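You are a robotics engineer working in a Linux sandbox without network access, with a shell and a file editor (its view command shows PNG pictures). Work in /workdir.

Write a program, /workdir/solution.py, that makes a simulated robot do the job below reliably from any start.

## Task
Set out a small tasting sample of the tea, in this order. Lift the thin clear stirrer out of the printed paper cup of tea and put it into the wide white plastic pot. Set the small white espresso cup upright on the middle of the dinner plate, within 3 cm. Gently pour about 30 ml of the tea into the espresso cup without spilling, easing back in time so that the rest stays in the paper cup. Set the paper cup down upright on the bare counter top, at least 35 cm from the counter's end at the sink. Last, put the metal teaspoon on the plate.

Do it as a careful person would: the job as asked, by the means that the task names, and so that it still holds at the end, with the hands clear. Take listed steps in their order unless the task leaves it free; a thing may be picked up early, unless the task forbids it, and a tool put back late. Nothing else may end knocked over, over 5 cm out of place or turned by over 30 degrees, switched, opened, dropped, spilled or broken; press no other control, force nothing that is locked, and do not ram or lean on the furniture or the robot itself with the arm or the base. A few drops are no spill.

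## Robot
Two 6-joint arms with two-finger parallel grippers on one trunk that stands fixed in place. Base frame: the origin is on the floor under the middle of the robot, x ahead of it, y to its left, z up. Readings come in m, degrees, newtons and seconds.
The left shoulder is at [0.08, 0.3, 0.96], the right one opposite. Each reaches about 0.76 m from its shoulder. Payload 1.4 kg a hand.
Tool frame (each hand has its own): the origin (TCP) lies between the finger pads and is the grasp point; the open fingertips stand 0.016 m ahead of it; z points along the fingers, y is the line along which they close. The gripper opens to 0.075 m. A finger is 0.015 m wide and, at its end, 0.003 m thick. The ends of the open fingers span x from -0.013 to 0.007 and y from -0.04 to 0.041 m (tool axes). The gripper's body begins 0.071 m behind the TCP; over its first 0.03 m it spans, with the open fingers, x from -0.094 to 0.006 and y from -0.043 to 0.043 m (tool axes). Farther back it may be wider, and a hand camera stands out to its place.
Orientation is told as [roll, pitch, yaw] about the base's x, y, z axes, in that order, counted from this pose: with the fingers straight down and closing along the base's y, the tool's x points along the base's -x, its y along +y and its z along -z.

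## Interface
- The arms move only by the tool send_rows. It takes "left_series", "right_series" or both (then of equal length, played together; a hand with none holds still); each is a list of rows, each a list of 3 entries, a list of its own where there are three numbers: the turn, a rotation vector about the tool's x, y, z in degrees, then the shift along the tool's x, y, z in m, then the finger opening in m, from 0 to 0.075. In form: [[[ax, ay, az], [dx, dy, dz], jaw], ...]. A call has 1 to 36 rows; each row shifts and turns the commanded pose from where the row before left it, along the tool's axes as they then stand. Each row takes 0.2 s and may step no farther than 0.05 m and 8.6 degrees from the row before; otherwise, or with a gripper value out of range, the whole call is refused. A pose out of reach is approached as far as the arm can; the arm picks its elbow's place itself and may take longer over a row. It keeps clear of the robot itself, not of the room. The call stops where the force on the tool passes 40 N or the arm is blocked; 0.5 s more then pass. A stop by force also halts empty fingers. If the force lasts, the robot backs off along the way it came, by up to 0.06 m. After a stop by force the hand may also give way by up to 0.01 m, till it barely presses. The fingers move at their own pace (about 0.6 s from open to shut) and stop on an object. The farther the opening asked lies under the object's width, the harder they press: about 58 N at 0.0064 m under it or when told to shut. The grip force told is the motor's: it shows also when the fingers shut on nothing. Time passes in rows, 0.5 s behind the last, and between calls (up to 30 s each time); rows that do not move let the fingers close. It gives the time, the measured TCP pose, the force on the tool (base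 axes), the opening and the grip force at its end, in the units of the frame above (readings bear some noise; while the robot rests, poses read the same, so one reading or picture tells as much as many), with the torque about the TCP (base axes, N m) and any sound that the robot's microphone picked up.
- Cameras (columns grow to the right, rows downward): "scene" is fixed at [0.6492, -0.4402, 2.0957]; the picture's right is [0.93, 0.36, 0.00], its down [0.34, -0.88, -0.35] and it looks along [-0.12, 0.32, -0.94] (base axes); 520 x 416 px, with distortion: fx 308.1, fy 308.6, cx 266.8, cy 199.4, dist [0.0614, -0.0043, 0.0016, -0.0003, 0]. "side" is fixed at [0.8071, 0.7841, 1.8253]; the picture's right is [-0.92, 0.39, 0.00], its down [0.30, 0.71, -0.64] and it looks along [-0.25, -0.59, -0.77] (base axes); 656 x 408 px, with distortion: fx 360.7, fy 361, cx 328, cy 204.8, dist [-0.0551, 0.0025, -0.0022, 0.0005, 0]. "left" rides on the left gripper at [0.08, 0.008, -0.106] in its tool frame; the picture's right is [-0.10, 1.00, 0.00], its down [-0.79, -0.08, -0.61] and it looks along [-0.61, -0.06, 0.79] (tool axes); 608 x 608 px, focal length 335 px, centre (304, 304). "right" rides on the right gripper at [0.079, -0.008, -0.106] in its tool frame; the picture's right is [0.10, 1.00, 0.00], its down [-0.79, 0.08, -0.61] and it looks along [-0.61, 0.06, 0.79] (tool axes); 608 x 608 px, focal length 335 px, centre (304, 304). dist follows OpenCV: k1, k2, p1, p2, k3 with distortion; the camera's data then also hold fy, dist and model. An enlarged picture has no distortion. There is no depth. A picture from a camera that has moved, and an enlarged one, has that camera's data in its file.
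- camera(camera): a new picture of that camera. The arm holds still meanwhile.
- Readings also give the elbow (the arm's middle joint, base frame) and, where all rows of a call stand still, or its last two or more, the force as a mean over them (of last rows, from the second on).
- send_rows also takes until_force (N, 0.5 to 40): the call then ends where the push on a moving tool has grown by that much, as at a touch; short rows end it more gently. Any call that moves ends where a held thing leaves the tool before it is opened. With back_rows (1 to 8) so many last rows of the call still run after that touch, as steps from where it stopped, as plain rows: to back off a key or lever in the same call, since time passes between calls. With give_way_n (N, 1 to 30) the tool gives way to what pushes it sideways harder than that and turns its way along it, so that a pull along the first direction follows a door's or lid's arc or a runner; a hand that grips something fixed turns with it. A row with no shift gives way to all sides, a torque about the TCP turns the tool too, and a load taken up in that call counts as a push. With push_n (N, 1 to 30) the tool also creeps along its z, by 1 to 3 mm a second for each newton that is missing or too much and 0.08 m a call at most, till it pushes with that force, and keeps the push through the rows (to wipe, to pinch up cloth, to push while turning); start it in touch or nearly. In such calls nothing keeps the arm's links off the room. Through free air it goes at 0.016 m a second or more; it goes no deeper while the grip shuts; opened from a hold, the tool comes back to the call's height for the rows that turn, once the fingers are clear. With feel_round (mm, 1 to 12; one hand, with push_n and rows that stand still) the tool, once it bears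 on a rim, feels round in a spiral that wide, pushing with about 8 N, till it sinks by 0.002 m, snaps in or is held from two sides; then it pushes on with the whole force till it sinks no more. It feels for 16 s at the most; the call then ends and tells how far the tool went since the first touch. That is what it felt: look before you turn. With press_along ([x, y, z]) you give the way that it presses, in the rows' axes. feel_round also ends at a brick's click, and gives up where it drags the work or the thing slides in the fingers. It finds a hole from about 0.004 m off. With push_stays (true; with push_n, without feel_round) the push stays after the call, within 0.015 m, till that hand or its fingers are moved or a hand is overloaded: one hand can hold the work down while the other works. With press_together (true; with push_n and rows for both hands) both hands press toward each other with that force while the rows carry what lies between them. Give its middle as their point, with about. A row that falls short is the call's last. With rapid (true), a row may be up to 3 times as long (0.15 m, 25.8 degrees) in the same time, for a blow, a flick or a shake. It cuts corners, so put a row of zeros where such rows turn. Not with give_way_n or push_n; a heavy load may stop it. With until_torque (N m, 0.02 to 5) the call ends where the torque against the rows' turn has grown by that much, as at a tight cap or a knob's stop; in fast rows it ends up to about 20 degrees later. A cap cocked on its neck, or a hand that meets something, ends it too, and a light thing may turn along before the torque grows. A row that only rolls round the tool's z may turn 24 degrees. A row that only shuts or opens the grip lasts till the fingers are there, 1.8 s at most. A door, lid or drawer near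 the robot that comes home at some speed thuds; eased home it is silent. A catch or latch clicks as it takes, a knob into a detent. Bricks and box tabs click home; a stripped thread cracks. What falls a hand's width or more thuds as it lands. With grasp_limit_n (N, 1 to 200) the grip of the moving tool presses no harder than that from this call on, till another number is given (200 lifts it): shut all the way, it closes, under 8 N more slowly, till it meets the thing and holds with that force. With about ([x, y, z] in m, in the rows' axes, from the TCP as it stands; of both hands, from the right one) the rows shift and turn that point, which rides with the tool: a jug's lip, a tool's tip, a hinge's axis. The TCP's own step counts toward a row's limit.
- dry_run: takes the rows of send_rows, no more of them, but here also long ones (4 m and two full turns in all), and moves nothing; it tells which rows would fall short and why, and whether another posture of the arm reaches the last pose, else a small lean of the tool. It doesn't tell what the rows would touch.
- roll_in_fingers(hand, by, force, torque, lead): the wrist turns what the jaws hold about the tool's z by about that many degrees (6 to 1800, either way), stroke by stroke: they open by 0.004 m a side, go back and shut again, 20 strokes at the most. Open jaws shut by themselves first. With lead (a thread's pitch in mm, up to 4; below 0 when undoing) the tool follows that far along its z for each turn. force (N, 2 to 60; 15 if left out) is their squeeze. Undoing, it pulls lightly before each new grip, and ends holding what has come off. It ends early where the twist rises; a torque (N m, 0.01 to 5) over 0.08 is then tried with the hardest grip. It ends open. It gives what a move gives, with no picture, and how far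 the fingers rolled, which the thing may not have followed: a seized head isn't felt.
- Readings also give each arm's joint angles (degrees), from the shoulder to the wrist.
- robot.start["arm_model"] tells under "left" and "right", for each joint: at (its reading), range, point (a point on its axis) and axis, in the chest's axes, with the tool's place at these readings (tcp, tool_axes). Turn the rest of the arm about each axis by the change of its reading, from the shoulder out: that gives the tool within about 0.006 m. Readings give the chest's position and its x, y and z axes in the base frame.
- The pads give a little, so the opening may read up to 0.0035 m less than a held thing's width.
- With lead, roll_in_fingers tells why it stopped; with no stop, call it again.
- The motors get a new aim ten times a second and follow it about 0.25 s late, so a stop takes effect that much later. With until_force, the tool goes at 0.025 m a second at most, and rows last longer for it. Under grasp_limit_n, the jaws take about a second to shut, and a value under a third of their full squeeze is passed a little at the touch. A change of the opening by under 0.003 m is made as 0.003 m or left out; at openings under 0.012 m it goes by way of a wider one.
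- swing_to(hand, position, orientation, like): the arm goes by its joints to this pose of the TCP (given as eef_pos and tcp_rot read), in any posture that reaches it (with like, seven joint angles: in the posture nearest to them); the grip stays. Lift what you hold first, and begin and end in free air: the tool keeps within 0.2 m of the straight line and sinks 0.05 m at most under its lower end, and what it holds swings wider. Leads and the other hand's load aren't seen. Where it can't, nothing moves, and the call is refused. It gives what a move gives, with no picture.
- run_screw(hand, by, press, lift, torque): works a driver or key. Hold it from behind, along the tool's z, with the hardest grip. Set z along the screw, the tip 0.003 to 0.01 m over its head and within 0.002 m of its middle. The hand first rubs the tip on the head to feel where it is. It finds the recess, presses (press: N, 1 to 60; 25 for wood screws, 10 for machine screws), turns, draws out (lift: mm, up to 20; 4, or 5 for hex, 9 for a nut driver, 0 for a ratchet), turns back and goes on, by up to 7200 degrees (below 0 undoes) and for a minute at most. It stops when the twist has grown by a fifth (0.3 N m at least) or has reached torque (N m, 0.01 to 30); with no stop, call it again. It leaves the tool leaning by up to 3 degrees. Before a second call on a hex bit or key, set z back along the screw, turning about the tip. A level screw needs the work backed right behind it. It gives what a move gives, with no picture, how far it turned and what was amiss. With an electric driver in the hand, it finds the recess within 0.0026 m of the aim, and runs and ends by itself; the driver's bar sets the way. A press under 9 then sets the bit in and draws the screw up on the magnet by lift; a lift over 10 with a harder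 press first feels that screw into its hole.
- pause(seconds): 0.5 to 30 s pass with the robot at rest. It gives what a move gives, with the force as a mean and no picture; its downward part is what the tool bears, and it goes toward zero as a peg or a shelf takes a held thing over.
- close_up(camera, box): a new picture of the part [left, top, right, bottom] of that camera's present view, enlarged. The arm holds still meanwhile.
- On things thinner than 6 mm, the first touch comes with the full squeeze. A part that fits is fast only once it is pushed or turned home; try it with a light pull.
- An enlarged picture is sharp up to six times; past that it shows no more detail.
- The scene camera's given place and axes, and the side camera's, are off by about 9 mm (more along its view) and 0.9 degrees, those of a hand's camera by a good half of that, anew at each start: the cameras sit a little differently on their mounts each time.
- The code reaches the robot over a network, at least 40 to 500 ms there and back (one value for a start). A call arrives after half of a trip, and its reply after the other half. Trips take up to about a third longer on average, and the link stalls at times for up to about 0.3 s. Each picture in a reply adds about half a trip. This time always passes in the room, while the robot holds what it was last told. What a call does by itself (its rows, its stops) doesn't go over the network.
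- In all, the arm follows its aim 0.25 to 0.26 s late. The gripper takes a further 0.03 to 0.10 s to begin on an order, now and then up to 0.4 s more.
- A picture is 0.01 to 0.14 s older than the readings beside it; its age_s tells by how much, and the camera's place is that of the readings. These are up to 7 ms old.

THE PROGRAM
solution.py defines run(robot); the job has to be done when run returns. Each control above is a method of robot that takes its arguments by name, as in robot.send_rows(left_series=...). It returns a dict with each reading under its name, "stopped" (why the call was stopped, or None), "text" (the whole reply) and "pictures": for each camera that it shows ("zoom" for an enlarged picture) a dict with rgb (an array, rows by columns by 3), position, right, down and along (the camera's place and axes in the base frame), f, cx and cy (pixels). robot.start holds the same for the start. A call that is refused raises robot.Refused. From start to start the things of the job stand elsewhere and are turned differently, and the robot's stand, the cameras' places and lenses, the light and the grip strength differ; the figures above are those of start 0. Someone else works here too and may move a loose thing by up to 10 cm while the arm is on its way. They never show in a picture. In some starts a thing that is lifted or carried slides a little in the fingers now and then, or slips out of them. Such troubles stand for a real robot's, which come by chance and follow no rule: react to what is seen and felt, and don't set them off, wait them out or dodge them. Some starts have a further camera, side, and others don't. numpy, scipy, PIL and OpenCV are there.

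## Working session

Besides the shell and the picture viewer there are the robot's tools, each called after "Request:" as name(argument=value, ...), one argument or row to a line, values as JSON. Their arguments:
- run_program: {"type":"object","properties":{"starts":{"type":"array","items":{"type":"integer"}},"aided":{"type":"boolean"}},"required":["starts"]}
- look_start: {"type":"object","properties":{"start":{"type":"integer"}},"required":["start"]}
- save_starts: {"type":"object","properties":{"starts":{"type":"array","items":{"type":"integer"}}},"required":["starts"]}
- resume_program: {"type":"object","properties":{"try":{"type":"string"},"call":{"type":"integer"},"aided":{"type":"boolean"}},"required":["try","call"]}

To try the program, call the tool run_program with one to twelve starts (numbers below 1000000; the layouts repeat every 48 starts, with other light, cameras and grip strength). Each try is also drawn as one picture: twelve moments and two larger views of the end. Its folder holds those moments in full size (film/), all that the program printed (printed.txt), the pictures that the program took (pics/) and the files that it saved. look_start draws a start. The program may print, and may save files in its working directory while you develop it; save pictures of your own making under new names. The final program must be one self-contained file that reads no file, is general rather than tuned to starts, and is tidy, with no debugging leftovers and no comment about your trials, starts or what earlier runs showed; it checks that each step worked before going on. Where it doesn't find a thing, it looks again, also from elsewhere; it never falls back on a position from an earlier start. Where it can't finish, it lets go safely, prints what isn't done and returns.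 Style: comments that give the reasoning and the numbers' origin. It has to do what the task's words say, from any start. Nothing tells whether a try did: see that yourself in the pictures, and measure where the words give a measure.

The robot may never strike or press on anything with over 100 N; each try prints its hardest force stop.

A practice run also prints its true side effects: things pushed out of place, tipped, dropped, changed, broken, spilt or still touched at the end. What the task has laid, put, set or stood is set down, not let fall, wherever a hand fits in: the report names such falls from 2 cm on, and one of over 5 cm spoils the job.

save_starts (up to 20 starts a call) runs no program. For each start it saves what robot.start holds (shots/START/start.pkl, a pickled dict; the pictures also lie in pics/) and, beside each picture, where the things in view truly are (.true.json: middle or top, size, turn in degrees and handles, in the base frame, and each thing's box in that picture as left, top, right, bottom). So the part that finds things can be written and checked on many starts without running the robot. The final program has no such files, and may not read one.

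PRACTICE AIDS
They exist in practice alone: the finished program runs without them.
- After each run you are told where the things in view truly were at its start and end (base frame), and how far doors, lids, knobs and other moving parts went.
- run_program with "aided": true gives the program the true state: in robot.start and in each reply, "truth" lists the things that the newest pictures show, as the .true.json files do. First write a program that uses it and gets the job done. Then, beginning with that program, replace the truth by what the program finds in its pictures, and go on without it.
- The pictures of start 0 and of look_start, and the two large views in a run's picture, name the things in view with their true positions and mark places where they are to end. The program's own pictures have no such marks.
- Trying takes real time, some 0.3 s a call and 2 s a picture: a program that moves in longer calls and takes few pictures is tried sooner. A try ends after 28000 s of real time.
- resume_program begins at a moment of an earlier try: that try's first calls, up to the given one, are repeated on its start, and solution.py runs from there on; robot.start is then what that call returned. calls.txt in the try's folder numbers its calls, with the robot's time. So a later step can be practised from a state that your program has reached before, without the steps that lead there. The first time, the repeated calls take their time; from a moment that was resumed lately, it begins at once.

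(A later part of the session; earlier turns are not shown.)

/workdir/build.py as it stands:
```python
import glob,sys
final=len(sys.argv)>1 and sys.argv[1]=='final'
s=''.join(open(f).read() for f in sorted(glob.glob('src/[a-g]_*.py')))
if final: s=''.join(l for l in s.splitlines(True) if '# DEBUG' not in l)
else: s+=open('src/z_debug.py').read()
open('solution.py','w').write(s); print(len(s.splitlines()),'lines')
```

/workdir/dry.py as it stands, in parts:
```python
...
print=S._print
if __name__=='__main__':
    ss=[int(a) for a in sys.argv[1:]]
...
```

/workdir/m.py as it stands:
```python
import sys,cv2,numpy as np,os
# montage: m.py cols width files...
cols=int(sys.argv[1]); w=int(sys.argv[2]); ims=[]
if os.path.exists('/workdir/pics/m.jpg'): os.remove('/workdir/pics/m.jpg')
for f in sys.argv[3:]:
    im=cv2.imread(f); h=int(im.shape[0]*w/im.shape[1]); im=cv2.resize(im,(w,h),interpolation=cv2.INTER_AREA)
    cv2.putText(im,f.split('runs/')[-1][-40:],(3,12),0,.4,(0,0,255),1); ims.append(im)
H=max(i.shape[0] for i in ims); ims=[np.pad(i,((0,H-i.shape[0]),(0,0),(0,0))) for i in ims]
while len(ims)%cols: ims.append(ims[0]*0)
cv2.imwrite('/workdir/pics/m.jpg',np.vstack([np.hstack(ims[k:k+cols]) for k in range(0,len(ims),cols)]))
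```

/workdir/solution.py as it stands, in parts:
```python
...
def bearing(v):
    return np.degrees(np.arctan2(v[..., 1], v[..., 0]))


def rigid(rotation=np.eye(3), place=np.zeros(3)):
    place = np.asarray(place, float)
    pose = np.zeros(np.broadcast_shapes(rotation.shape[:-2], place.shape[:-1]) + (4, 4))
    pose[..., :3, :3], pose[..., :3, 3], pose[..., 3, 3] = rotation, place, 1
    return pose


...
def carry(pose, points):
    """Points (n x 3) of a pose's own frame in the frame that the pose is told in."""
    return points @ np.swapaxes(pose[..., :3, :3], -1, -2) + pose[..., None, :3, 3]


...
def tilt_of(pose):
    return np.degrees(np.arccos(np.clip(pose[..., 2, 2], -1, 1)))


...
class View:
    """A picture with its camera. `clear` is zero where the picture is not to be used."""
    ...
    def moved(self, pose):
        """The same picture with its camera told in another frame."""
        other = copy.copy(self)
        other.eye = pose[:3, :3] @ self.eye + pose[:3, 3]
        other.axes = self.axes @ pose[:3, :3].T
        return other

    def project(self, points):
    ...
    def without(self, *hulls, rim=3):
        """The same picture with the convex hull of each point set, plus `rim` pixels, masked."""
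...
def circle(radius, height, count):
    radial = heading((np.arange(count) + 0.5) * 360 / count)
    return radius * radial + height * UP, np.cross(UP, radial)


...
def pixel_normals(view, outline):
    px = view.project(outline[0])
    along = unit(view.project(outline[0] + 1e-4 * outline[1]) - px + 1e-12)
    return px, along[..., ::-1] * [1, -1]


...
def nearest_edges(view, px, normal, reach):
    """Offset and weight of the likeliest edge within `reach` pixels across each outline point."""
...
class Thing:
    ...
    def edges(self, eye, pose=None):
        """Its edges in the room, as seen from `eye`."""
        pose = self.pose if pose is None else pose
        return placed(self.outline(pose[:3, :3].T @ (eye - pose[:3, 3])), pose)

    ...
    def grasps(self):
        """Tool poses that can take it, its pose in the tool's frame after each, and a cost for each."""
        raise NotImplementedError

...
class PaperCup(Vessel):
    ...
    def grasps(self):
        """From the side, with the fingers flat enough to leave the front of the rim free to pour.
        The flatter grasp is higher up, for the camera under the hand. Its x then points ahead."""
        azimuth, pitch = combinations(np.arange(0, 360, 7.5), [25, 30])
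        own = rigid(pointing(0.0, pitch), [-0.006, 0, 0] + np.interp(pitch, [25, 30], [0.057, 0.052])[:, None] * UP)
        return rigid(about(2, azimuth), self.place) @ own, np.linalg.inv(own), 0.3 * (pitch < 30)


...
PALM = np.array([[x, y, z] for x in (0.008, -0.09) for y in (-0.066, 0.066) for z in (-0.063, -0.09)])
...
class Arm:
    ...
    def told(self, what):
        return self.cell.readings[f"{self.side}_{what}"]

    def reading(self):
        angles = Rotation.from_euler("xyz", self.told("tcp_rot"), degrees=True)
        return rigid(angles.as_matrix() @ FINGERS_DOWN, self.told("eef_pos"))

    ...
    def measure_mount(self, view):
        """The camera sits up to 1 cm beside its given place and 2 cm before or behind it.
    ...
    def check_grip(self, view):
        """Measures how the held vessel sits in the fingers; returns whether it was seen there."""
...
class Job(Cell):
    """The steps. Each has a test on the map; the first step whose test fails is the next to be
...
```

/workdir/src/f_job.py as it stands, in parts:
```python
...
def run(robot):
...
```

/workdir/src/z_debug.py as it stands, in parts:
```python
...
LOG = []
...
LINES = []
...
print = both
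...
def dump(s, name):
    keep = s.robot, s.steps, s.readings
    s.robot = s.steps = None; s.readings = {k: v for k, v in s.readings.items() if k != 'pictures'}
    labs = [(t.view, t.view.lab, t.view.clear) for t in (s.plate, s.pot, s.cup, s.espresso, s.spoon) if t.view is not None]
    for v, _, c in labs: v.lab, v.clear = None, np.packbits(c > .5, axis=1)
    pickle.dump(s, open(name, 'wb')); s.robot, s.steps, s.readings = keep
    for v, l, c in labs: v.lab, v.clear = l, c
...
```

```bash
cd /workdir; python build.py >/dev/null; cat > g1.py <<'E'
import sys, json, pickle, numpy as np, cv2
from PIL import Image
import solution as S
from solution import *
np.set_printoptions(suppress=True, linewidth=200)
st = pickle.load(open('shots/349/start.pkl','rb'))
class R: start = st
job = S.Job(R)
arm = job.arms[0]
camT = View(st['pictures']['right']).moved(np.linalg.inv(arm.reading()))
P='runs/050_start349/pics/'
def load(n):
    d = json.load(open(P+n+'.json')); d['rgb']=np.array(Image.open(P+n+'.png').convert('RGB'))
    v = View(d)
    # the tool's reading
    A = rigid(v.axes.T, v.eye); B = rigid(camT.axes.T, camT.eye)
    T = A @ np.linalg.inv(B)
    v.eye, v.axes = camT.eye.copy(), camT.axes.copy()
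    return v, T
rd = dict(st); job.readings = rd
v,T = load('025_right'); arm.mount = arm.measure_mount(v); print(arm.mount.round(4))
job.cup.pose = np.eye(4)
tools, grips, costs = job.cup.grasps()
v,T = load('105_right'); print('pitch', tilt_of(T)-90, 'az', bearing(T[:3,2]))
rd['right_gripper_width']=0.0565; rd['right_gripper_force']=12
for g0 in (0,1):
  arm.load, arm.grip = job.cup, grips[g0].copy()
  print('grip', g0)
  for n in ['110','114','116','133','135','150','153']:
    v,T = load(n+'_right')
    v = v.moved(arm.mount).without(PALM)
    S.LOG[:] = [0]*(int(n)+1+1000*g0)
    S.LINES.clear()
    ok = arm.check_grip(v); print(n, ok, S.LINES, 'tool', T[:3,3].round(3), round(float(tilt_of(T)-90),1))
E
mkdir -p tmp349 && cd tmp349 && rm -f * && cd .. && python g1.py; mv dbg_*.jpg tmp349/; ls tmp349
```

```text
[[ 1.     -0.0029 -0.0006 -0.0016]
 [ 0.0029  1.      0.0059 -0.0041]
 [ 0.0006 -0.0059  1.      0.0021]
 [ 0.      0.      0.      1.    ]]
pitch 26.38524856902994 az -17.187576898985636
grip 0
110 True ['  110 grip paper cup 0.79 [-3.9  0.4 -3.5] [-0.1 -5.2  0.6]', "110 True ['  110 grip paper cup 0.79 [-3.9  0.4 -3.5] [-0.1 -5.2  0.6]'] tool [ 0.545 -0.443  0.948] 28.3"] tool [ 0.545 -0.443  0.948] 28.3
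114 True ['  114 grip paper cup 0.6 [ 5.1 -2.9 14.2] [ 0.6  2.9 -4. ]', "114 True ['  114 grip paper cup 0.6 [ 5.1 -2.9 14.2] [ 0.6  2.9 -4. ]'] tool [ 0.696 -0.242  0.944] 29.1"] tool [ 0.696 -0.242  0.944] 29.1
116 True ['  116 grip paper cup 0.55 [-0.1 -0.3 -0.1] [ 0.2 -0.4 -0.2]', "116 True ['  116 grip paper cup 0.55 [-0.1 -0.3 -0.1] [ 0.2 -0.4 -0.2]'] tool [ 0.68  -0.19   0.978] 39.2"] tool [ 0.68  -0.19   0.978] 39.2
133 True ['  133 grip paper cup 0.6 [-0.1  0.   0. ] [ 0.1 -0.1 -0.1]', "133 True ['  133 grip paper cup 0.6 [-0.1  0.   0. ] [ 0.1 -0.1 -0.1]'] tool [ 0.689 -0.245  0.962] 29.5"] tool [ 0.689 -0.245  0.962] 29.5
135 True ['  135 grip paper cup 0.56 [ 0.1 -0.  -0.1] [-0.  -0.2  0.1]', "135 True ['  135 grip paper cup 0.56 [ 0.1 -0.  -0.1] [-0.  -0.2  0.1]'] tool [ 0.679 -0.188  0.982] 38.9"] tool [ 0.679 -0.188  0.982] 38.9
150 True ['  150 grip paper cup 0.62 [ 0.1  0.  -0. ] [ 0.   0.1 -0. ]', "150 True ['  150 grip paper cup 0.62 [ 0.1  0.  -0. ] [ 0.   0.1 -0. ]'] tool [ 0.689 -0.245  0.964] 29.1"] tool [ 0.689 -0.245  0.964] 29.1
153 True ['  153 grip paper cup 0.56 [ 0.  -0.1 -0.1] [ 0.  -0.2  0. ]', "153 True ['  153 grip paper cup 0.56 [ 0.  -0.1 -0.1] [ 0.  -0.2  0. ]'] tool [ 0.679 -0.187  0.979] 39.0"] tool [ 0.679 -0.187  0.979] 39.0
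grip 1
110 True ['  1110 grip paper cup 0.76 [ 0.4  0.4 -0.9] [-0.2 -0.1  0.3]', "110 True ['  1110 grip paper cup 0.76 [ 0.4  0.4 -0.9] [-0.2 -0.1  0.3]'] tool [ 0.545 -0.443  0.948] 28.3"] tool [ 0.545 -0.443  0.948] 28.3
114 True ['  1114 grip paper cup 0.63 [ 4.4 -2.7 14.2] [ 0.5  0.8 -3.3]', "114 True ['  1114 grip paper cup 0.63 [ 4.4 -2.7 14.2] [ 0.5  0.8 -3.3]'] tool [ 0.696 -0.242  0.944] 29.1"] tool [ 0.696 -0.242  0.944] 29.1
116 True ['  1116 grip paper cup 0.55 [ 0.3 -0.4 -0.1] [ 0.3  0.3 -0.4]', "116 True ['  1116 grip paper cup 0.55 [ 0.3 -0.4 -0.1] [ 0.3  0.3 -0.4]'] tool [ 0.68  -0.19   0.978] 39.2"] tool [ 0.68  -0.19   0.978] 39.2
133 True ['  1133 grip paper cup 0.6 [-0.   0.   0.1] [ 0.1  0.3 -0.1]', "133 True ['  1133 grip paper cup 0.6 [-0.   0.   0.1] [ 0.1  0.3 -0.1]'] tool [ 0.689 -0.245  0.962] 29.5"] tool [ 0.689 -0.245  0.962] 29.5
135 True ['  1135 grip paper cup 0.55 [ 0.1 -0.  -0. ] [ 0.   0.1 -0. ]', "135 True ['  1135 grip paper cup 0.55 [ 0.1 -0.  -0. ] [ 0.   0.1 -0. ]'] tool [ 0.679 -0.188  0.982] 38.9"] tool [ 0.679 -0.188  0.982] 38.9
150 True ['  1150 grip paper cup 0.62 [0. 0. 0.] [ 0.   0.4 -0. ]', "150 True ['  1150 grip paper cup 0.62 [0. 0. 0.] [ 0.   0.4 -0. ]'] tool [ 0.689 -0.245  0.964] 29.1"] tool [ 0.689 -0.245  0.964] 29.1
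153 True ['  1153 grip paper cup 0.56 [-0. -0. -0.] [ 0.  -0.1  0. ]', "153 True ['  1153 grip paper cup 0.56 [-0. -0. -0.] [ 0.  -0.1  0. ]'] tool [ 0.679 -0.187  0.979] 39.0"] tool [ 0.679 -0.187  0.979] 39.0
dbg_110_grip_paper.jpg
dbg_1110_grip_paper.jpg
dbg_1114_grip_paper.jpg
dbg_1116_grip_paper.jpg
dbg_1133_grip_paper.jpg
dbg_1135_grip_paper.jpg
dbg_114_grip_paper.jpg
dbg_1150_grip_paper.jpg
dbg_1153_grip_paper.jpg
dbg_116_grip_paper.jpg
dbg_133_grip_paper.jpg
dbg_135_grip_paper.jpg
dbg_150_grip_paper.jpg
dbg_153_grip_paper.jpg
```

```bash
cd /workdir; P=tmp349; python m.py 2 900 $P/dbg_1110_grip_paper.jpg $P/dbg_1114_grip_paper.jpg $P/dbg_1116_grip_paper.jpg runs/050_start349/pics/116_right.png
```

```text
(no output)
```

View /workdir/pics/m.jpg

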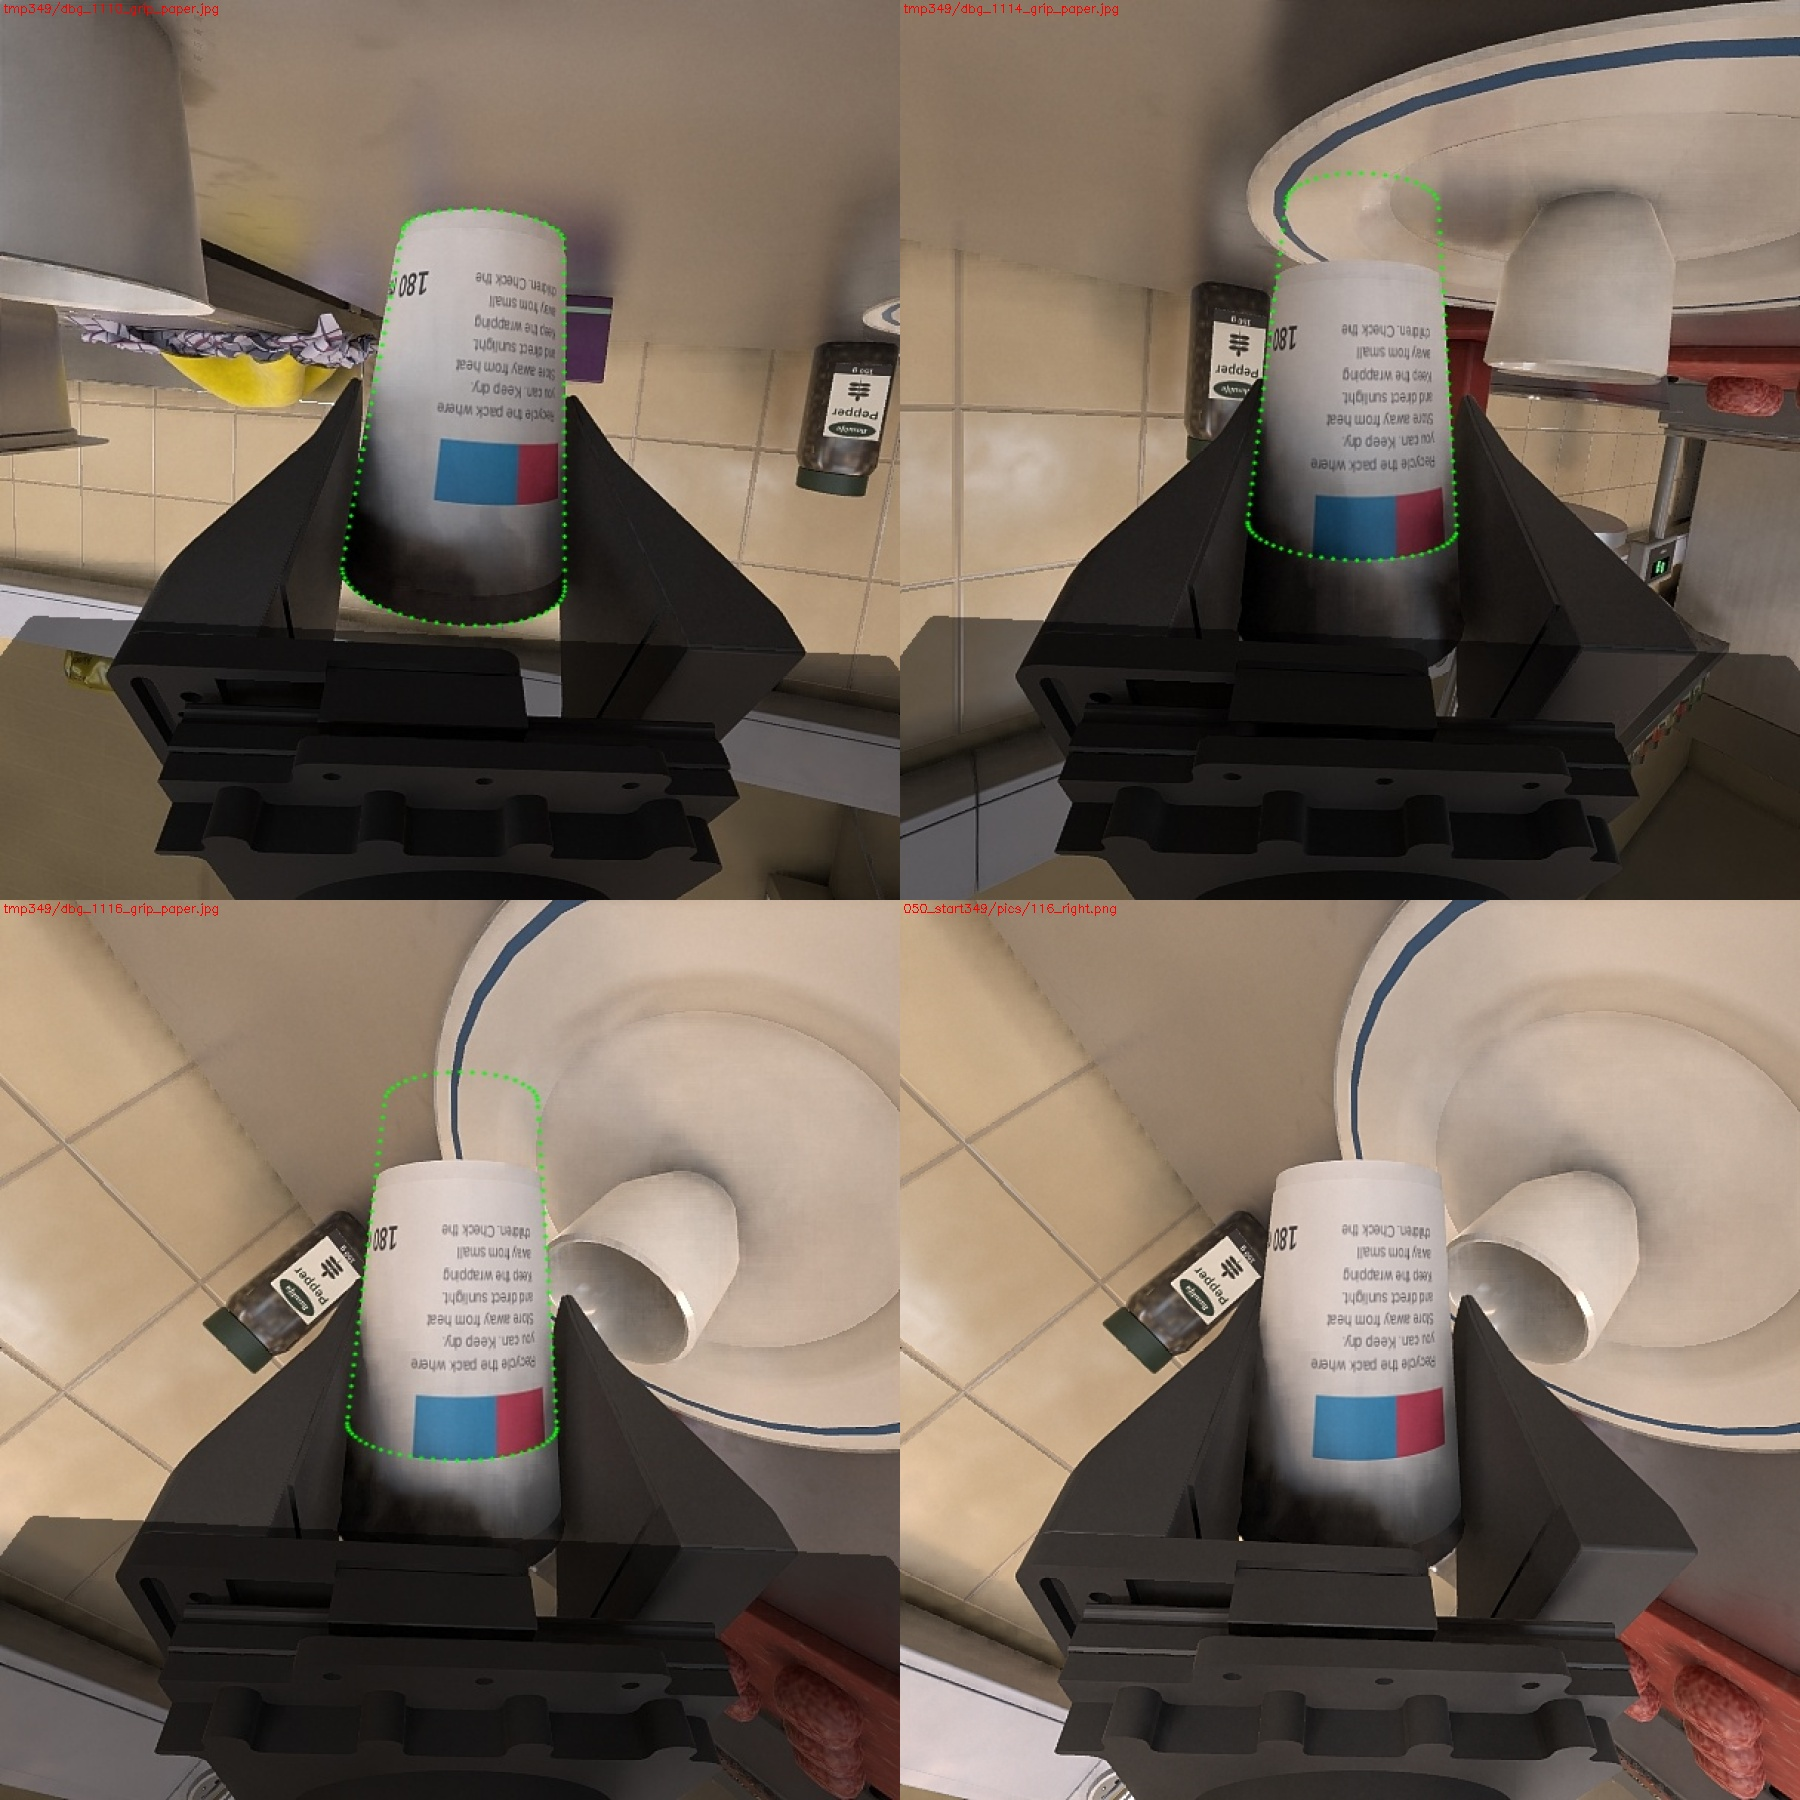

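```bash
cd /workdir; ls -d runs/*/ | wc -l; ls runs/*/log.pkl | wc -l; ls runs/*/log.pkl | sed 's/runs\///; s/_start.*//' | uniq -c | tr '\n' ' '; echo; python - <<'E'
import glob,re,numpy as np
n=0;big=[];low=[]
for f in sorted(glob.glob('runs/0[2-4]*/trace.txt')):
    L=open(f).read().split('\n')
    for i,l in enumerate(L):
        m=re.match(r'\s+(\d+) grip (paper|espresso) cup ([\d.]+) \[(.*?)\] \[(.*?)\]',l)
        if m:
            n+=1
            t=np.array(m[4].split(),float); r=np.array(m[5].split(),float)
            if m[2]=='paper' and (np.linalg.norm(t)>3.5 or np.linalg.norm(r)>4 or float(m[3])<0.62):
                print(f[5:-10],l.strip())
print(n)
E
```

```text
182
148
      1 005       2 006       2 007       4 008       8 009       2 010       4 011       1 012       1 013       1 015       3 019       8 020      12 021      12 022       8 023       6 024       6 025       6 026      12 027       1 031       1 032       1 033      12 034       2 035      10 036       1 038       1 039       1 040       1 041       2 042       2 043       2 044      12 049 
020_start7 91 grip paper cup 0.59 [ 0.4 -0.5 -0.3] [ 0.3  0.  -0.3]
021_start10 111 grip paper cup 0.48 [0.6 0.7 0.2] [-0.9  0.3  1.5]
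021_start10 184 grip paper cup 0.87 [-4.3  0.2  0.3] [-0.  -4.   0.3]
021_start11 87 grip paper cup 0.61 [-0.3 -0.   0.3] [ 0.   0.3 -0.2]
021_start13 140 grip paper cup 0.91 [-5.9  1.1 -3.5] [-0.2 -4.6  0.4]
021_start15 116 grip paper cup 0.74 [-3.8  0.4 -1.5] [-0.1 -0.5  0.6]
021_start19 97 grip paper cup 0.86 [-1.9  1.5  0.6] [-0.5  3.8  2. ]
021_start32 95 grip paper cup 0.9 [-4.1 -0.9  4.6] [ 0.   8.1 -0.2]
021_start4 97 grip paper cup 0.48 [ 0.6 -0.1 -0.4] [-0.   0.1  0. ]
021_start4 124 grip paper cup 0.59 [-0.8  0.2 -0.2] [-0.2 -0.4  0.2]
021_start4 126 grip paper cup 0.56 [ 0.9 -0.5 -0.2] [ 0.3 -0.8 -0.5]
021_start5 93 grip paper cup 0.53 [ 0.3  0.5 -0.3] [-0.8  0.5  1.2]
021_start5 116 grip paper cup 0.84 [-5.6  1.7 -4. ] [-0.3  1.8  1.5]
022_start19 95 grip paper cup 0.59 [-0.2 -0.3  0.3] [-0.2 -0.4  0.2]
022_start19 97 grip paper cup 0.86 [-4.8  0.   0.2] [-0.1  4.8  0.6]
022_start25 97 grip paper cup 0.87 [-5.  -0.4 -3. ] [-0.   1.2  0.5]
022_start27 129 grip paper cup 0.86 [-8.4  0.3 -4. ] [-0.   0.4  0.2]
026_start127 124 grip paper cup 0.61 [ 0.3 -0.5 -0.5] [-0.6  0.3  1.1]
026_start127 161 grip paper cup 0.6 [-0.7  0.   0.4] [ 0.1  0.1 -0.1]
027_start31 129 grip paper cup 0.84 [ 0.2 -3.4  1.2] [ 0.7 -0.2 -4.1]
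027_start36 93 grip paper cup 0.74 [ 2.2 -0.3 -2.9] [-0.1  6.2  1. ]
027_start39 94 grip paper cup 0.69 [-4.3  0.4 -4.4] [-0.1  1.7  0.8]
027_start39 126 grip paper cup 0.79 [-1.7  2.8 -1.4] [-0.5 -1.5  3.2]
027_start40 149 grip paper cup 0.7 [-2.9  3.2 -0.1] [-0.6 -1.9  2.8]
036_start189 95 grip paper cup 0.57 [-0.5 -0.6 -0.3] [ 0.1 -0.   0. ]
036_start189 110 grip paper cup 0.61 [-3.   1.5  0.2] [-0.5  1.7  3.4]
036_start189 112 grip paper cup 0.57 [-0.2  0.4  0.9] [-0.3 -0.2  0.4]
036_start189 140 grip paper cup 0.6 [-1.   0.2 -0.2] [ 0.1  0.4 -0.3]
036_start191 95 grip paper cup 0.62 [-2.6  1.4 -2.9] [-0.5  1.4  3.5]
036_start196 96 grip paper cup 0.55 [ 0.2 -0.1 -0.1] [ 0.1 -0.1 -0.1]
036_start196 98 grip paper cup 0.8 [ 1.  -1.7 -3.1] [0.1 2.2 0. ]
036_start211 99 grip paper cup 0.57 [0.8 0.2 0.2] [-0.2 -0.   0.2]
036_start211 101 grip paper cup 0.61 [0.5 0.2 0.1] [-0.2 -0.   0.2]
036_start211 114 grip paper cup 0.59 [-0.4 -0.1 -0.5] [-0.   0.1  0. ]
036_start211 116 grip paper cup 0.55 [ 0.8 -0.3 -0.4] [ 0.4 -0.3 -0.7]
036_start211 137 grip paper cup 0.74 [-5.6 -1.3  4.2] [ 0.1  9.1 -0.1]
036_start234 108 grip paper cup 0.86 [-3.8  0.5 -1.9] [-0.2  1.5  1.7]
039_start234 2 grip paper cup 0.8 [-3.3 -0.2 -2.7] [0.  4.2 0.1]
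049_start288 111 grip paper cup 0.57 [ 0.8  0.4 -0.3] [-0.3 -0.1  0.6]
049_start288 126 grip paper cup 0.84 [-5.7 -0.3 -8.1] [-0.1  0.9  0.5]
049_start292 103 grip paper cup 0.87 [-3.6  0.2  2.3] [-0.1 10.7  1.1]
049_start292 105 grip paper cup 0.82 [0.5 0.  0.8] [ 0.2 -4.8 -1.2]
049_start295 98 grip paper cup 0.61 [ 0.4 -0.8 -0.1] [ 0.1  0.2 -0.2]
049_start307 100 grip paper cup 0.56 [ 0.  -0.3  0.3] [ 0.2 -0.1 -0.3]
049_start307 115 grip paper cup 0.6 [0.1 0.  0.1] [-0.   0.  -0.1]
049_start307 130 grip paper cup 0.58 [ 0.1 -0.1  0.1] [-0.1 -0.2  0. ]
049_start316 94 grip paper cup 0.59 [-0.3  0.6 -0.2] [-0.1 -0.5  0. ]
049_start316 98 grip paper cup 0.58 [-0.7  0.8 -1. ] [-0.1 -0.2  0. ]
049_start316 111 grip paper cup 0.6 [-0.  -0.1  0.5] [-0.1 -0.6  0.2]
049_start329 129 grip paper cup 0.65 [-7.   0.3  1.1] [ 0.1  0.8 -0.6]
049_start329 131 grip paper cup 0.69 [6.9 0.6 0.9] [-0.   2.5  0. ]
049_start329 144 grip paper cup 0.81 [-3.9  2.2 -4.5] [-0.6 -1.3  3.2]
696
```

```bash
cd /workdir; grep -h " tilt " runs/04[4-9]*/trace.txt | awk '{print}' | sed 's/.*\[//; s/\]//' | awk '{print $2}' | sort -n | uniq -c | awk '{printf "%s×%s ", $2,$1}'; echo; grep -h " tilt " runs/03*/trace.txt runs/04[0-3]*/trace.txt | sed 's/.*\[//; s/\]//' | awk '{print $2}' | sort -n | tail -15 | tr '\n' ' '; df -h /workdir | tail -1
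```

```text
0.87×1 1.24×1 1.29×1 1.4×1 1.54×1 1.55×1 1.77×1 1.84×1 2.2×12 2.49×1 2.73×1 2.91×1 4.86×1 
0.78 0.78 0.78 0.79 1.03 1.12 1.2 1.39 1.43 1.68 2.45 2.52 2.55 2.62 2.62 /dev/vda        252G   18G   64G  22% /
```

```bash
cd /workdir; cat > g2.py <<'E'
import sys, glob, re, pickle, numpy as np, cv2
import solution as S
from solution import *
st = pickle.load(open('shots/349/start.pkl','rb'))
class R: start = st
data=[]
for d in sorted(glob.glob('runs/0[2-4]*/')):
    if d[5:8] < '021': continue
    try: LOG=pickle.load(open(d+'log.pkl','rb')); L=open(d+'trace.txt').read().split('\n')
    except Exception: continue
    job=S.Job(R); job.note=lambda *a:None
    pitch={}; fresh={}
    def view(n):
        name,kw,r,rd,tag=LOG[n]; side=kw['camera']; arm=job.arms[side=='left']; job.readings=rd
        p=dict(r['pictures'][side]); png=p['rgb']; p['rgb']=cv2.imdecode(png,1)
        return arm, View(p).moved(np.linalg.inv(arm.reading())), png
    for l in L:
        m=re.match(r'\s+plan (paper|espresso) cup (\w+) \S+ az \S+ pitch (\S+)',l)
        if m: pitch[m[1]]=float(m[3]); fresh[m[1]]=True
        m=re.match(r'\s+(\d+) grip (paper|espresso) cup ([\d.]+) \[(.*?)\] \[(.*?)\]',l)
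        if m and m[2] in pitch:
            n=int(m[1]); arm,v,png=view(n)
            if arm.mount is None:
                k=next(k for k,e in enumerate(LOG) if e[0]=='camera' and e[1]['camera']==arm.side)
                try: arm.mount=arm.measure_mount(view(k)[1])
                except Trouble: break
                job.readings=LOG[n][3]
            v=v.moved(arm.mount)
            data.append(dict(run=d[5:-1],n=n,kind=m[2],pitch=pitch[m[2]],fresh=fresh[m[2]],png=png,eye=v.eye,axes=v.axes,f=v.focal[0],force=arm.told('gripper_force'),width=arm.told('gripper_width'),old=l.strip()))
            fresh[m[2]]=False
    print(d,len(data),flush=True) if len(data)%7==0 else None
# the failed try
import json
from PIL import Image
job=S.Job(R); arm=job.arms[0]; camT=View(st['pictures']['right']).moved(np.linalg.inv(arm.reading()))
def load(n):
    P='runs/050_start349/pics/'; d=json.load(open(P+n+'.json')); d['rgb']=np.array(Image.open(P+n+'.png').convert('RGB'))
    v=View(d); v.eye,v.axes=camT.eye.copy(),camT.axes.copy(); return v
mount=arm.measure_mount(load('025_right'))
for k,n in enumerate([110,114,116,133,135,150,153,168,170,185,188,203,205,220,222,236,239,254]):
    v=load('%d_right'%n).moved(mount)
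    data.append(dict(run='050_start349',n=n,kind='paper',pitch=30.,fresh=k==0,png=cv2.imencode('.png',v.rgb)[1],eye=v.eye,axes=v.axes,f=v.focal[0],force=12 if k==0 else 11,width=.0565,old=''))
pickle.dump(data,open('grips.pkl','wb')); print(len(data))
E
time python g2.py | tail -3
```

```text
Traceback (most recent call last):
  File "/workdir/g2.py", line 31, in <module>
    print(d,len(data),flush=True) if len(data)%7==0 else None
    ~~~~~^^^^^^^^^^^^^^^^^^^^^^^^
TypeError: both() got an unexpected keyword argument 'flush'

real	0m2.845s
user	0m2.583s
sys	0m0.506s
```

```bash
cd /workdir; sed -i '/flush=True/d' g2.py; time python g2.py | tail -3
```

```text
623
real	0m41.064s
user	0m35.531s
sys	0m6.952s
```

```bash
cd /workdir; cat > g3.py <<'E'
import sys, pickle, numpy as np, cv2
import solution as S
from solution import *
from builtins import print
np.set_printoptions(suppress=True, linewidth=200)
st = pickle.load(open('shots/349/start.pkl','rb'))
class R: start = st
data=pickle.load(open('grips.pkl','rb'))
job=S.Job(R); job.note=lambda *a:None; arm=job.arms[0]; job.readings=dict(st)
def nominal(e):
    t=job.cup if e['kind']=='paper' else job.espresso
    t.pose=np.eye(4); tools,grips,_=t.grasps()
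    return t, grips[np.abs(tilt_of(tools)-90-e['pitch']).argmin()].copy()
def view(e):
    return View(dict(rgb=cv2.imdecode(e['png'],1),position=e['eye'],right=e['axes'][0],down=e['axes'][1],along=e['axes'][2],f=e['f'],cx=304,cy=304)).without(PALM)
def prep(e):
    job.readings['right_gripper_force']=e['force']; job.readings['right_gripper_width']=e['width']
def outline(v,grip):
    p,a=arm.load.edges(v.eye,grip); z=carry(np.linalg.inv(grip),p)[:,2]
    return (p*[1,1-arm.load.give*arm.told('gripper_force'),1],a),z
def groups(v,grip):
    o,z=outline(v,grip); px,nm=pixel_normals(v,o); off,w,seen=nearest_edges(v,px,nm,2); found=w*(np.abs(off)<1.5)
    G=[z<1e-4,(z>1e-4)&(z<arm.load.height-1e-4),z>arm.load.height-1e-4]
    return [found[g].sum()/max(seen[g].sum(),1) for g in G],[int(seen[g].sum()) for g in G],[int(g.sum()) for g in G]
def draw(e,grip,name):
    v=view(e); prep(e); im=v.rgb[:,:,::-1].copy()
    for u in v.project(outline(v,grip)[0][0]): cv2.circle(im,(int(u[0]*16),int(u[1]*16)),12,(0,255,0),-1,cv2.LINE_AA,4)
    cv2.imwrite(name,im[60:500,130:480])
if __name__=='__main__':
    res=[]
    for e in data:
        if e['fresh']: arm.load,arm.grip=nominal(e); g0=arm.grip
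        prep(e); v=view(e); before=arm.grip; ok=arm.check_grip(v)
        res.append(dict(prior=before,grip=arm.grip,ok=ok,g=groups(v,arm.grip),nom=g0))
    pickle.dump(res,open(sys.argv[1],'wb'))
E
time python g3.py grips_old.pkl; python - <<'E'
import pickle,numpy as np
np.set_printoptions(suppress=True, linewidth=200)
D=pickle.load(open('/workdir/grips.pkl','rb'));R=pickle.load(open('/workdir/grips_old.pkl','rb'))
for kind in('paper','espresso'):
    I=[i for i,e in enumerate(D) if e['kind']==kind and '349' not in e['run']]
    G=np.array([R[i]['g'][0] for i in I]);N=np.array([R[i]['g'][1] for i in I]);A=np.array([R[i]['g'][2] for i in I])
    print(kind,len(I),'not ok',sum(not R[i]['ok'] for i in I))
    print(np.percentile(G,[0,1,5,25,50],axis=0).round(2)); print(np.percentile(N,[0,1,5,25,50],axis=0), np.median(A,0))
    for i in I:
        g=R[i]['g'][0]
        if g[0]<.5 or g[1]<.45 or g[2]<.25 or not R[i]['ok']: print(i,D[i]['run'],D[i]['n'],np.round(g,2),R[i]['g'][1],R[i]['ok'])
for i,e in enumerate(D):
    if '349' in e['run']: print(i,e['n'],np.round(R[i]['g'][0],2),R[i]['g'][1])
E
```

```text
paper 407 not ok 3
[[0.01 0.13 0.07]
 [0.03 0.42 0.22]
 [0.09 0.5  0.46]
 [0.72 0.61 0.75]
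 [0.84 0.71 0.88]]
[[19.   56.    6.  ]
 [19.   56.    6.06]
 [19.   58.   11.3 ]
 [20.   58.   29.  ]
 [20.   58.   30.  ]] [20. 58. 30.]
5 021_start10 111 [0.09 0.37 0.26] [20, 58, 19] False
18 021_start11 87 [0.92 0.43 0.76] [20, 58, 30] True
21 021_start11 114 [0.04 0.83 0.97] [20, 58, 30] True
22 021_start11 116 [0.03 0.77 0.89] [20, 58, 30] True
23 021_start11 139 [0.02 0.8  0.98] [20, 58, 30] True
31 021_start13 117 [0.11 0.84 0.85] [20, 58, 30] True
64 021_start19 97 [0.1  0.13 0.21] [20, 60, 30] False
72 021_start32 93 [0.47 0.47 0.98] [20, 58, 30] True
80 021_start4 97 [0.05 0.88 0.07] [19, 56, 29] False
81 021_start4 99 [0.12 0.85 0.76] [19, 58, 29] True
82 021_start4 101 [0.04 0.87 0.76] [19, 56, 29] True
83 021_start4 124 [0.07 0.61 0.85] [19, 56, 29] True
91 021_start5 93 [0.05 0.83 0.82] [21, 58, 18] True
95 021_start5 143 [0.16 0.89 0.2 ] [20, 60, 9] True
105 021_start6 145 [0.01 0.89 0.85] [19, 58, 30] True
156 022_start24 97 [0.49 0.54 0.9 ] [19, 58, 29] True
184 022_start27 110 [0.35 0.69 0.95] [19, 58, 29] True
219 022_start8 95 [0.08 0.8  0.91] [20, 58, 30] True
220 022_start8 112 [0.23 0.86 0.98] [20, 58, 30] True
221 022_start8 114 [0.07 0.74 0.9 ] [19, 58, 30] True
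222 022_start8 131 [0.13 0.83 0.97] [20, 58, 30] True
243 026_start123 151 [0.48 0.7  0.88] [20, 58, 30] True
374 027_start42 121 [0.11 0.77 0.99] [20, 58, 29] True
376 027_start42 137 [0.16 0.78 0.98] [20, 58, 30] True
378 027_start42 153 [0.11 0.76 0.97] [20, 58, 30] True
385 027_start43 108 [0.11 0.85 0.93] [20, 58, 30] True
386 027_start43 110 [0.04 0.72 0.87] [20, 58, 30] True
387 027_start43 124 [0.08 0.89 0.95] [20, 58, 30] True
400 035_start221 93 [0.23 0.88 0.25] [20, 58, 30] True
413 036_start189 112 [0.67 0.66 0.19] [20, 60, 19] True
414 036_start189 125 [0.82 0.69 0.22] [20, 60, 19] True
425 036_start191 125 [0.12 0.76 0.88] [20, 58, 30] True
434 036_start192 125 [0.08 0.85 0.82] [20, 56, 29] True
449 036_start211 101 [0.96 0.42 0.81] [20, 58, 12] True
450 036_start211 114 [0.86 0.44 0.77] [20, 58, 10] True
467 036_start227 94 [0.09 0.87 0.87] [20, 58, 30] True
468 036_start227 107 [0.09 0.88 0.98] [20, 58, 30] True
488 036_start234 123 [0.22 0.89 0.95] [20, 58, 30] True
496 036_start235 114 [0.76 0.35 0.83] [20, 58, 30] True
497 036_start235 127 [0.04 0.85 0.82] [20, 58, 30] True
504 049_start288 111 [0.06 0.77 0.43] [20, 58, 29] True
505 049_start288 113 [0.03 0.81 0.66] [20, 58, 29] True
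520 049_start292 103 [0.01 0.91 0.79] [25, 60, 30] True
521 049_start292 105 [0.17 0.71 0.97] [21, 60, 31] True
533 049_start295 126 [0.12 0.83 0.84] [20, 58, 23] True
537 049_start300 93 [0.05 0.94 0.96] [20, 58, 30] True
538 049_start300 95 [0.11 0.91 0.91] [20, 58, 30] True
539 049_start300 97 [0.04 0.88 0.93] [20, 58, 30] True
540 049_start300 110 [0.18 0.94 0.91] [20, 58, 30] True
546 049_start307 98 [0.41 0.65 0.61] [20, 58, 30] True
547 049_start307 100 [0.48 0.57 0.69] [20, 58, 30] True
559 049_start316 113 [0.73 0.44 0.88] [20, 58, 30] True
582 049_start326 114 [0.05 0.8  0.93] [20, 58, 30] True
584 049_start326 129 [0.92 0.34 0.95] [20, 58, 30] True
600 049_start329 114 [0.38 0.86 0.98] [20, 58, 30] True
601 049_start329 116 [0.94 0.78 0.24] [20, 58, 30] True
espresso 198 not ok 1
[[0.05 0.17 0.34]
 [0.53 0.58 0.57]
 [0.65 0.67 0.65]
 [0.81 0.79 0.76]
 [0.9  0.84 0.83]]
[[13. 37. 25.]
 [13. 37. 25.]
 [14. 37. 26.]
 [14. 38. 26.]
 [14. 40. 26.]] [14. 40. 26.]
369 027_start42 62 [0.05 0.17 0.34] [14, 38, 25] False
390 035_start188 64 [0.42 0.72 0.92] [14, 38, 26] True
605 110 [0.99 0.59 0.92] [20, 58, 29]
606 114 [0.74 0.71 0.28] [20, 60, 8]
607 116 [0.74 0.86 0.38] [20, 60, 7]
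608 133 [0.82 0.9  0.34] [20, 60, 7]
609 135 [0.74 0.84 0.33] [20, 60, 7]
610 150 [0.79 0.9  0.35] [20, 60, 7]
611 153 [0.71 0.86 0.35] [20, 60, 7]
612 168 [0.74 0.89 0.34] [20, 60, 7]
613 170 [0.71 0.85 0.24] [20, 60, 7]
614 185 [0.74 0.89 0.34] [20, 60, 7]
615 188 [0.72 0.87 0.32] [20, 60, 7]
616 203 [0.69 0.9  0.35] [20, 60, 7]
617 205 [0.62 0.85 0.39] [20, 60, 7]
618 220 [0.78 0.88 0.32] [20, 60, 7]
619 222 [0.67 0.88 0.43] [20, 60, 7]
620 236 [0.74 0.87 0.33] [20, 60, 7]
621 239 [0.66 0.86 0.29] [20, 60, 7]
622 254 [0.65 0.82 0.4 ] [20, 60, 7]
real	1m48.700s
user	1m53.879s
sys	0m4.008s
```

```bash
cd /workdir; cat > g4.py <<'E'
import sys, subprocess
from g3 import *
res=pickle.load(open(sys.argv[1],'rb')); fs=[]
for i in map(int,sys.argv[2:]):
    e=data[i]; arm.load,_=nominal(e); f='tmp349/%d.png'%i; draw(e,res[i]['grip'],f); fs.append(f)
subprocess.run(['python','m.py','5','380']+fs)
E
python g4.py grips_old.pkl 5 21 64 80 81 95 105 219 374 400 504 520 537 601 607
```

```text
(no output)
```

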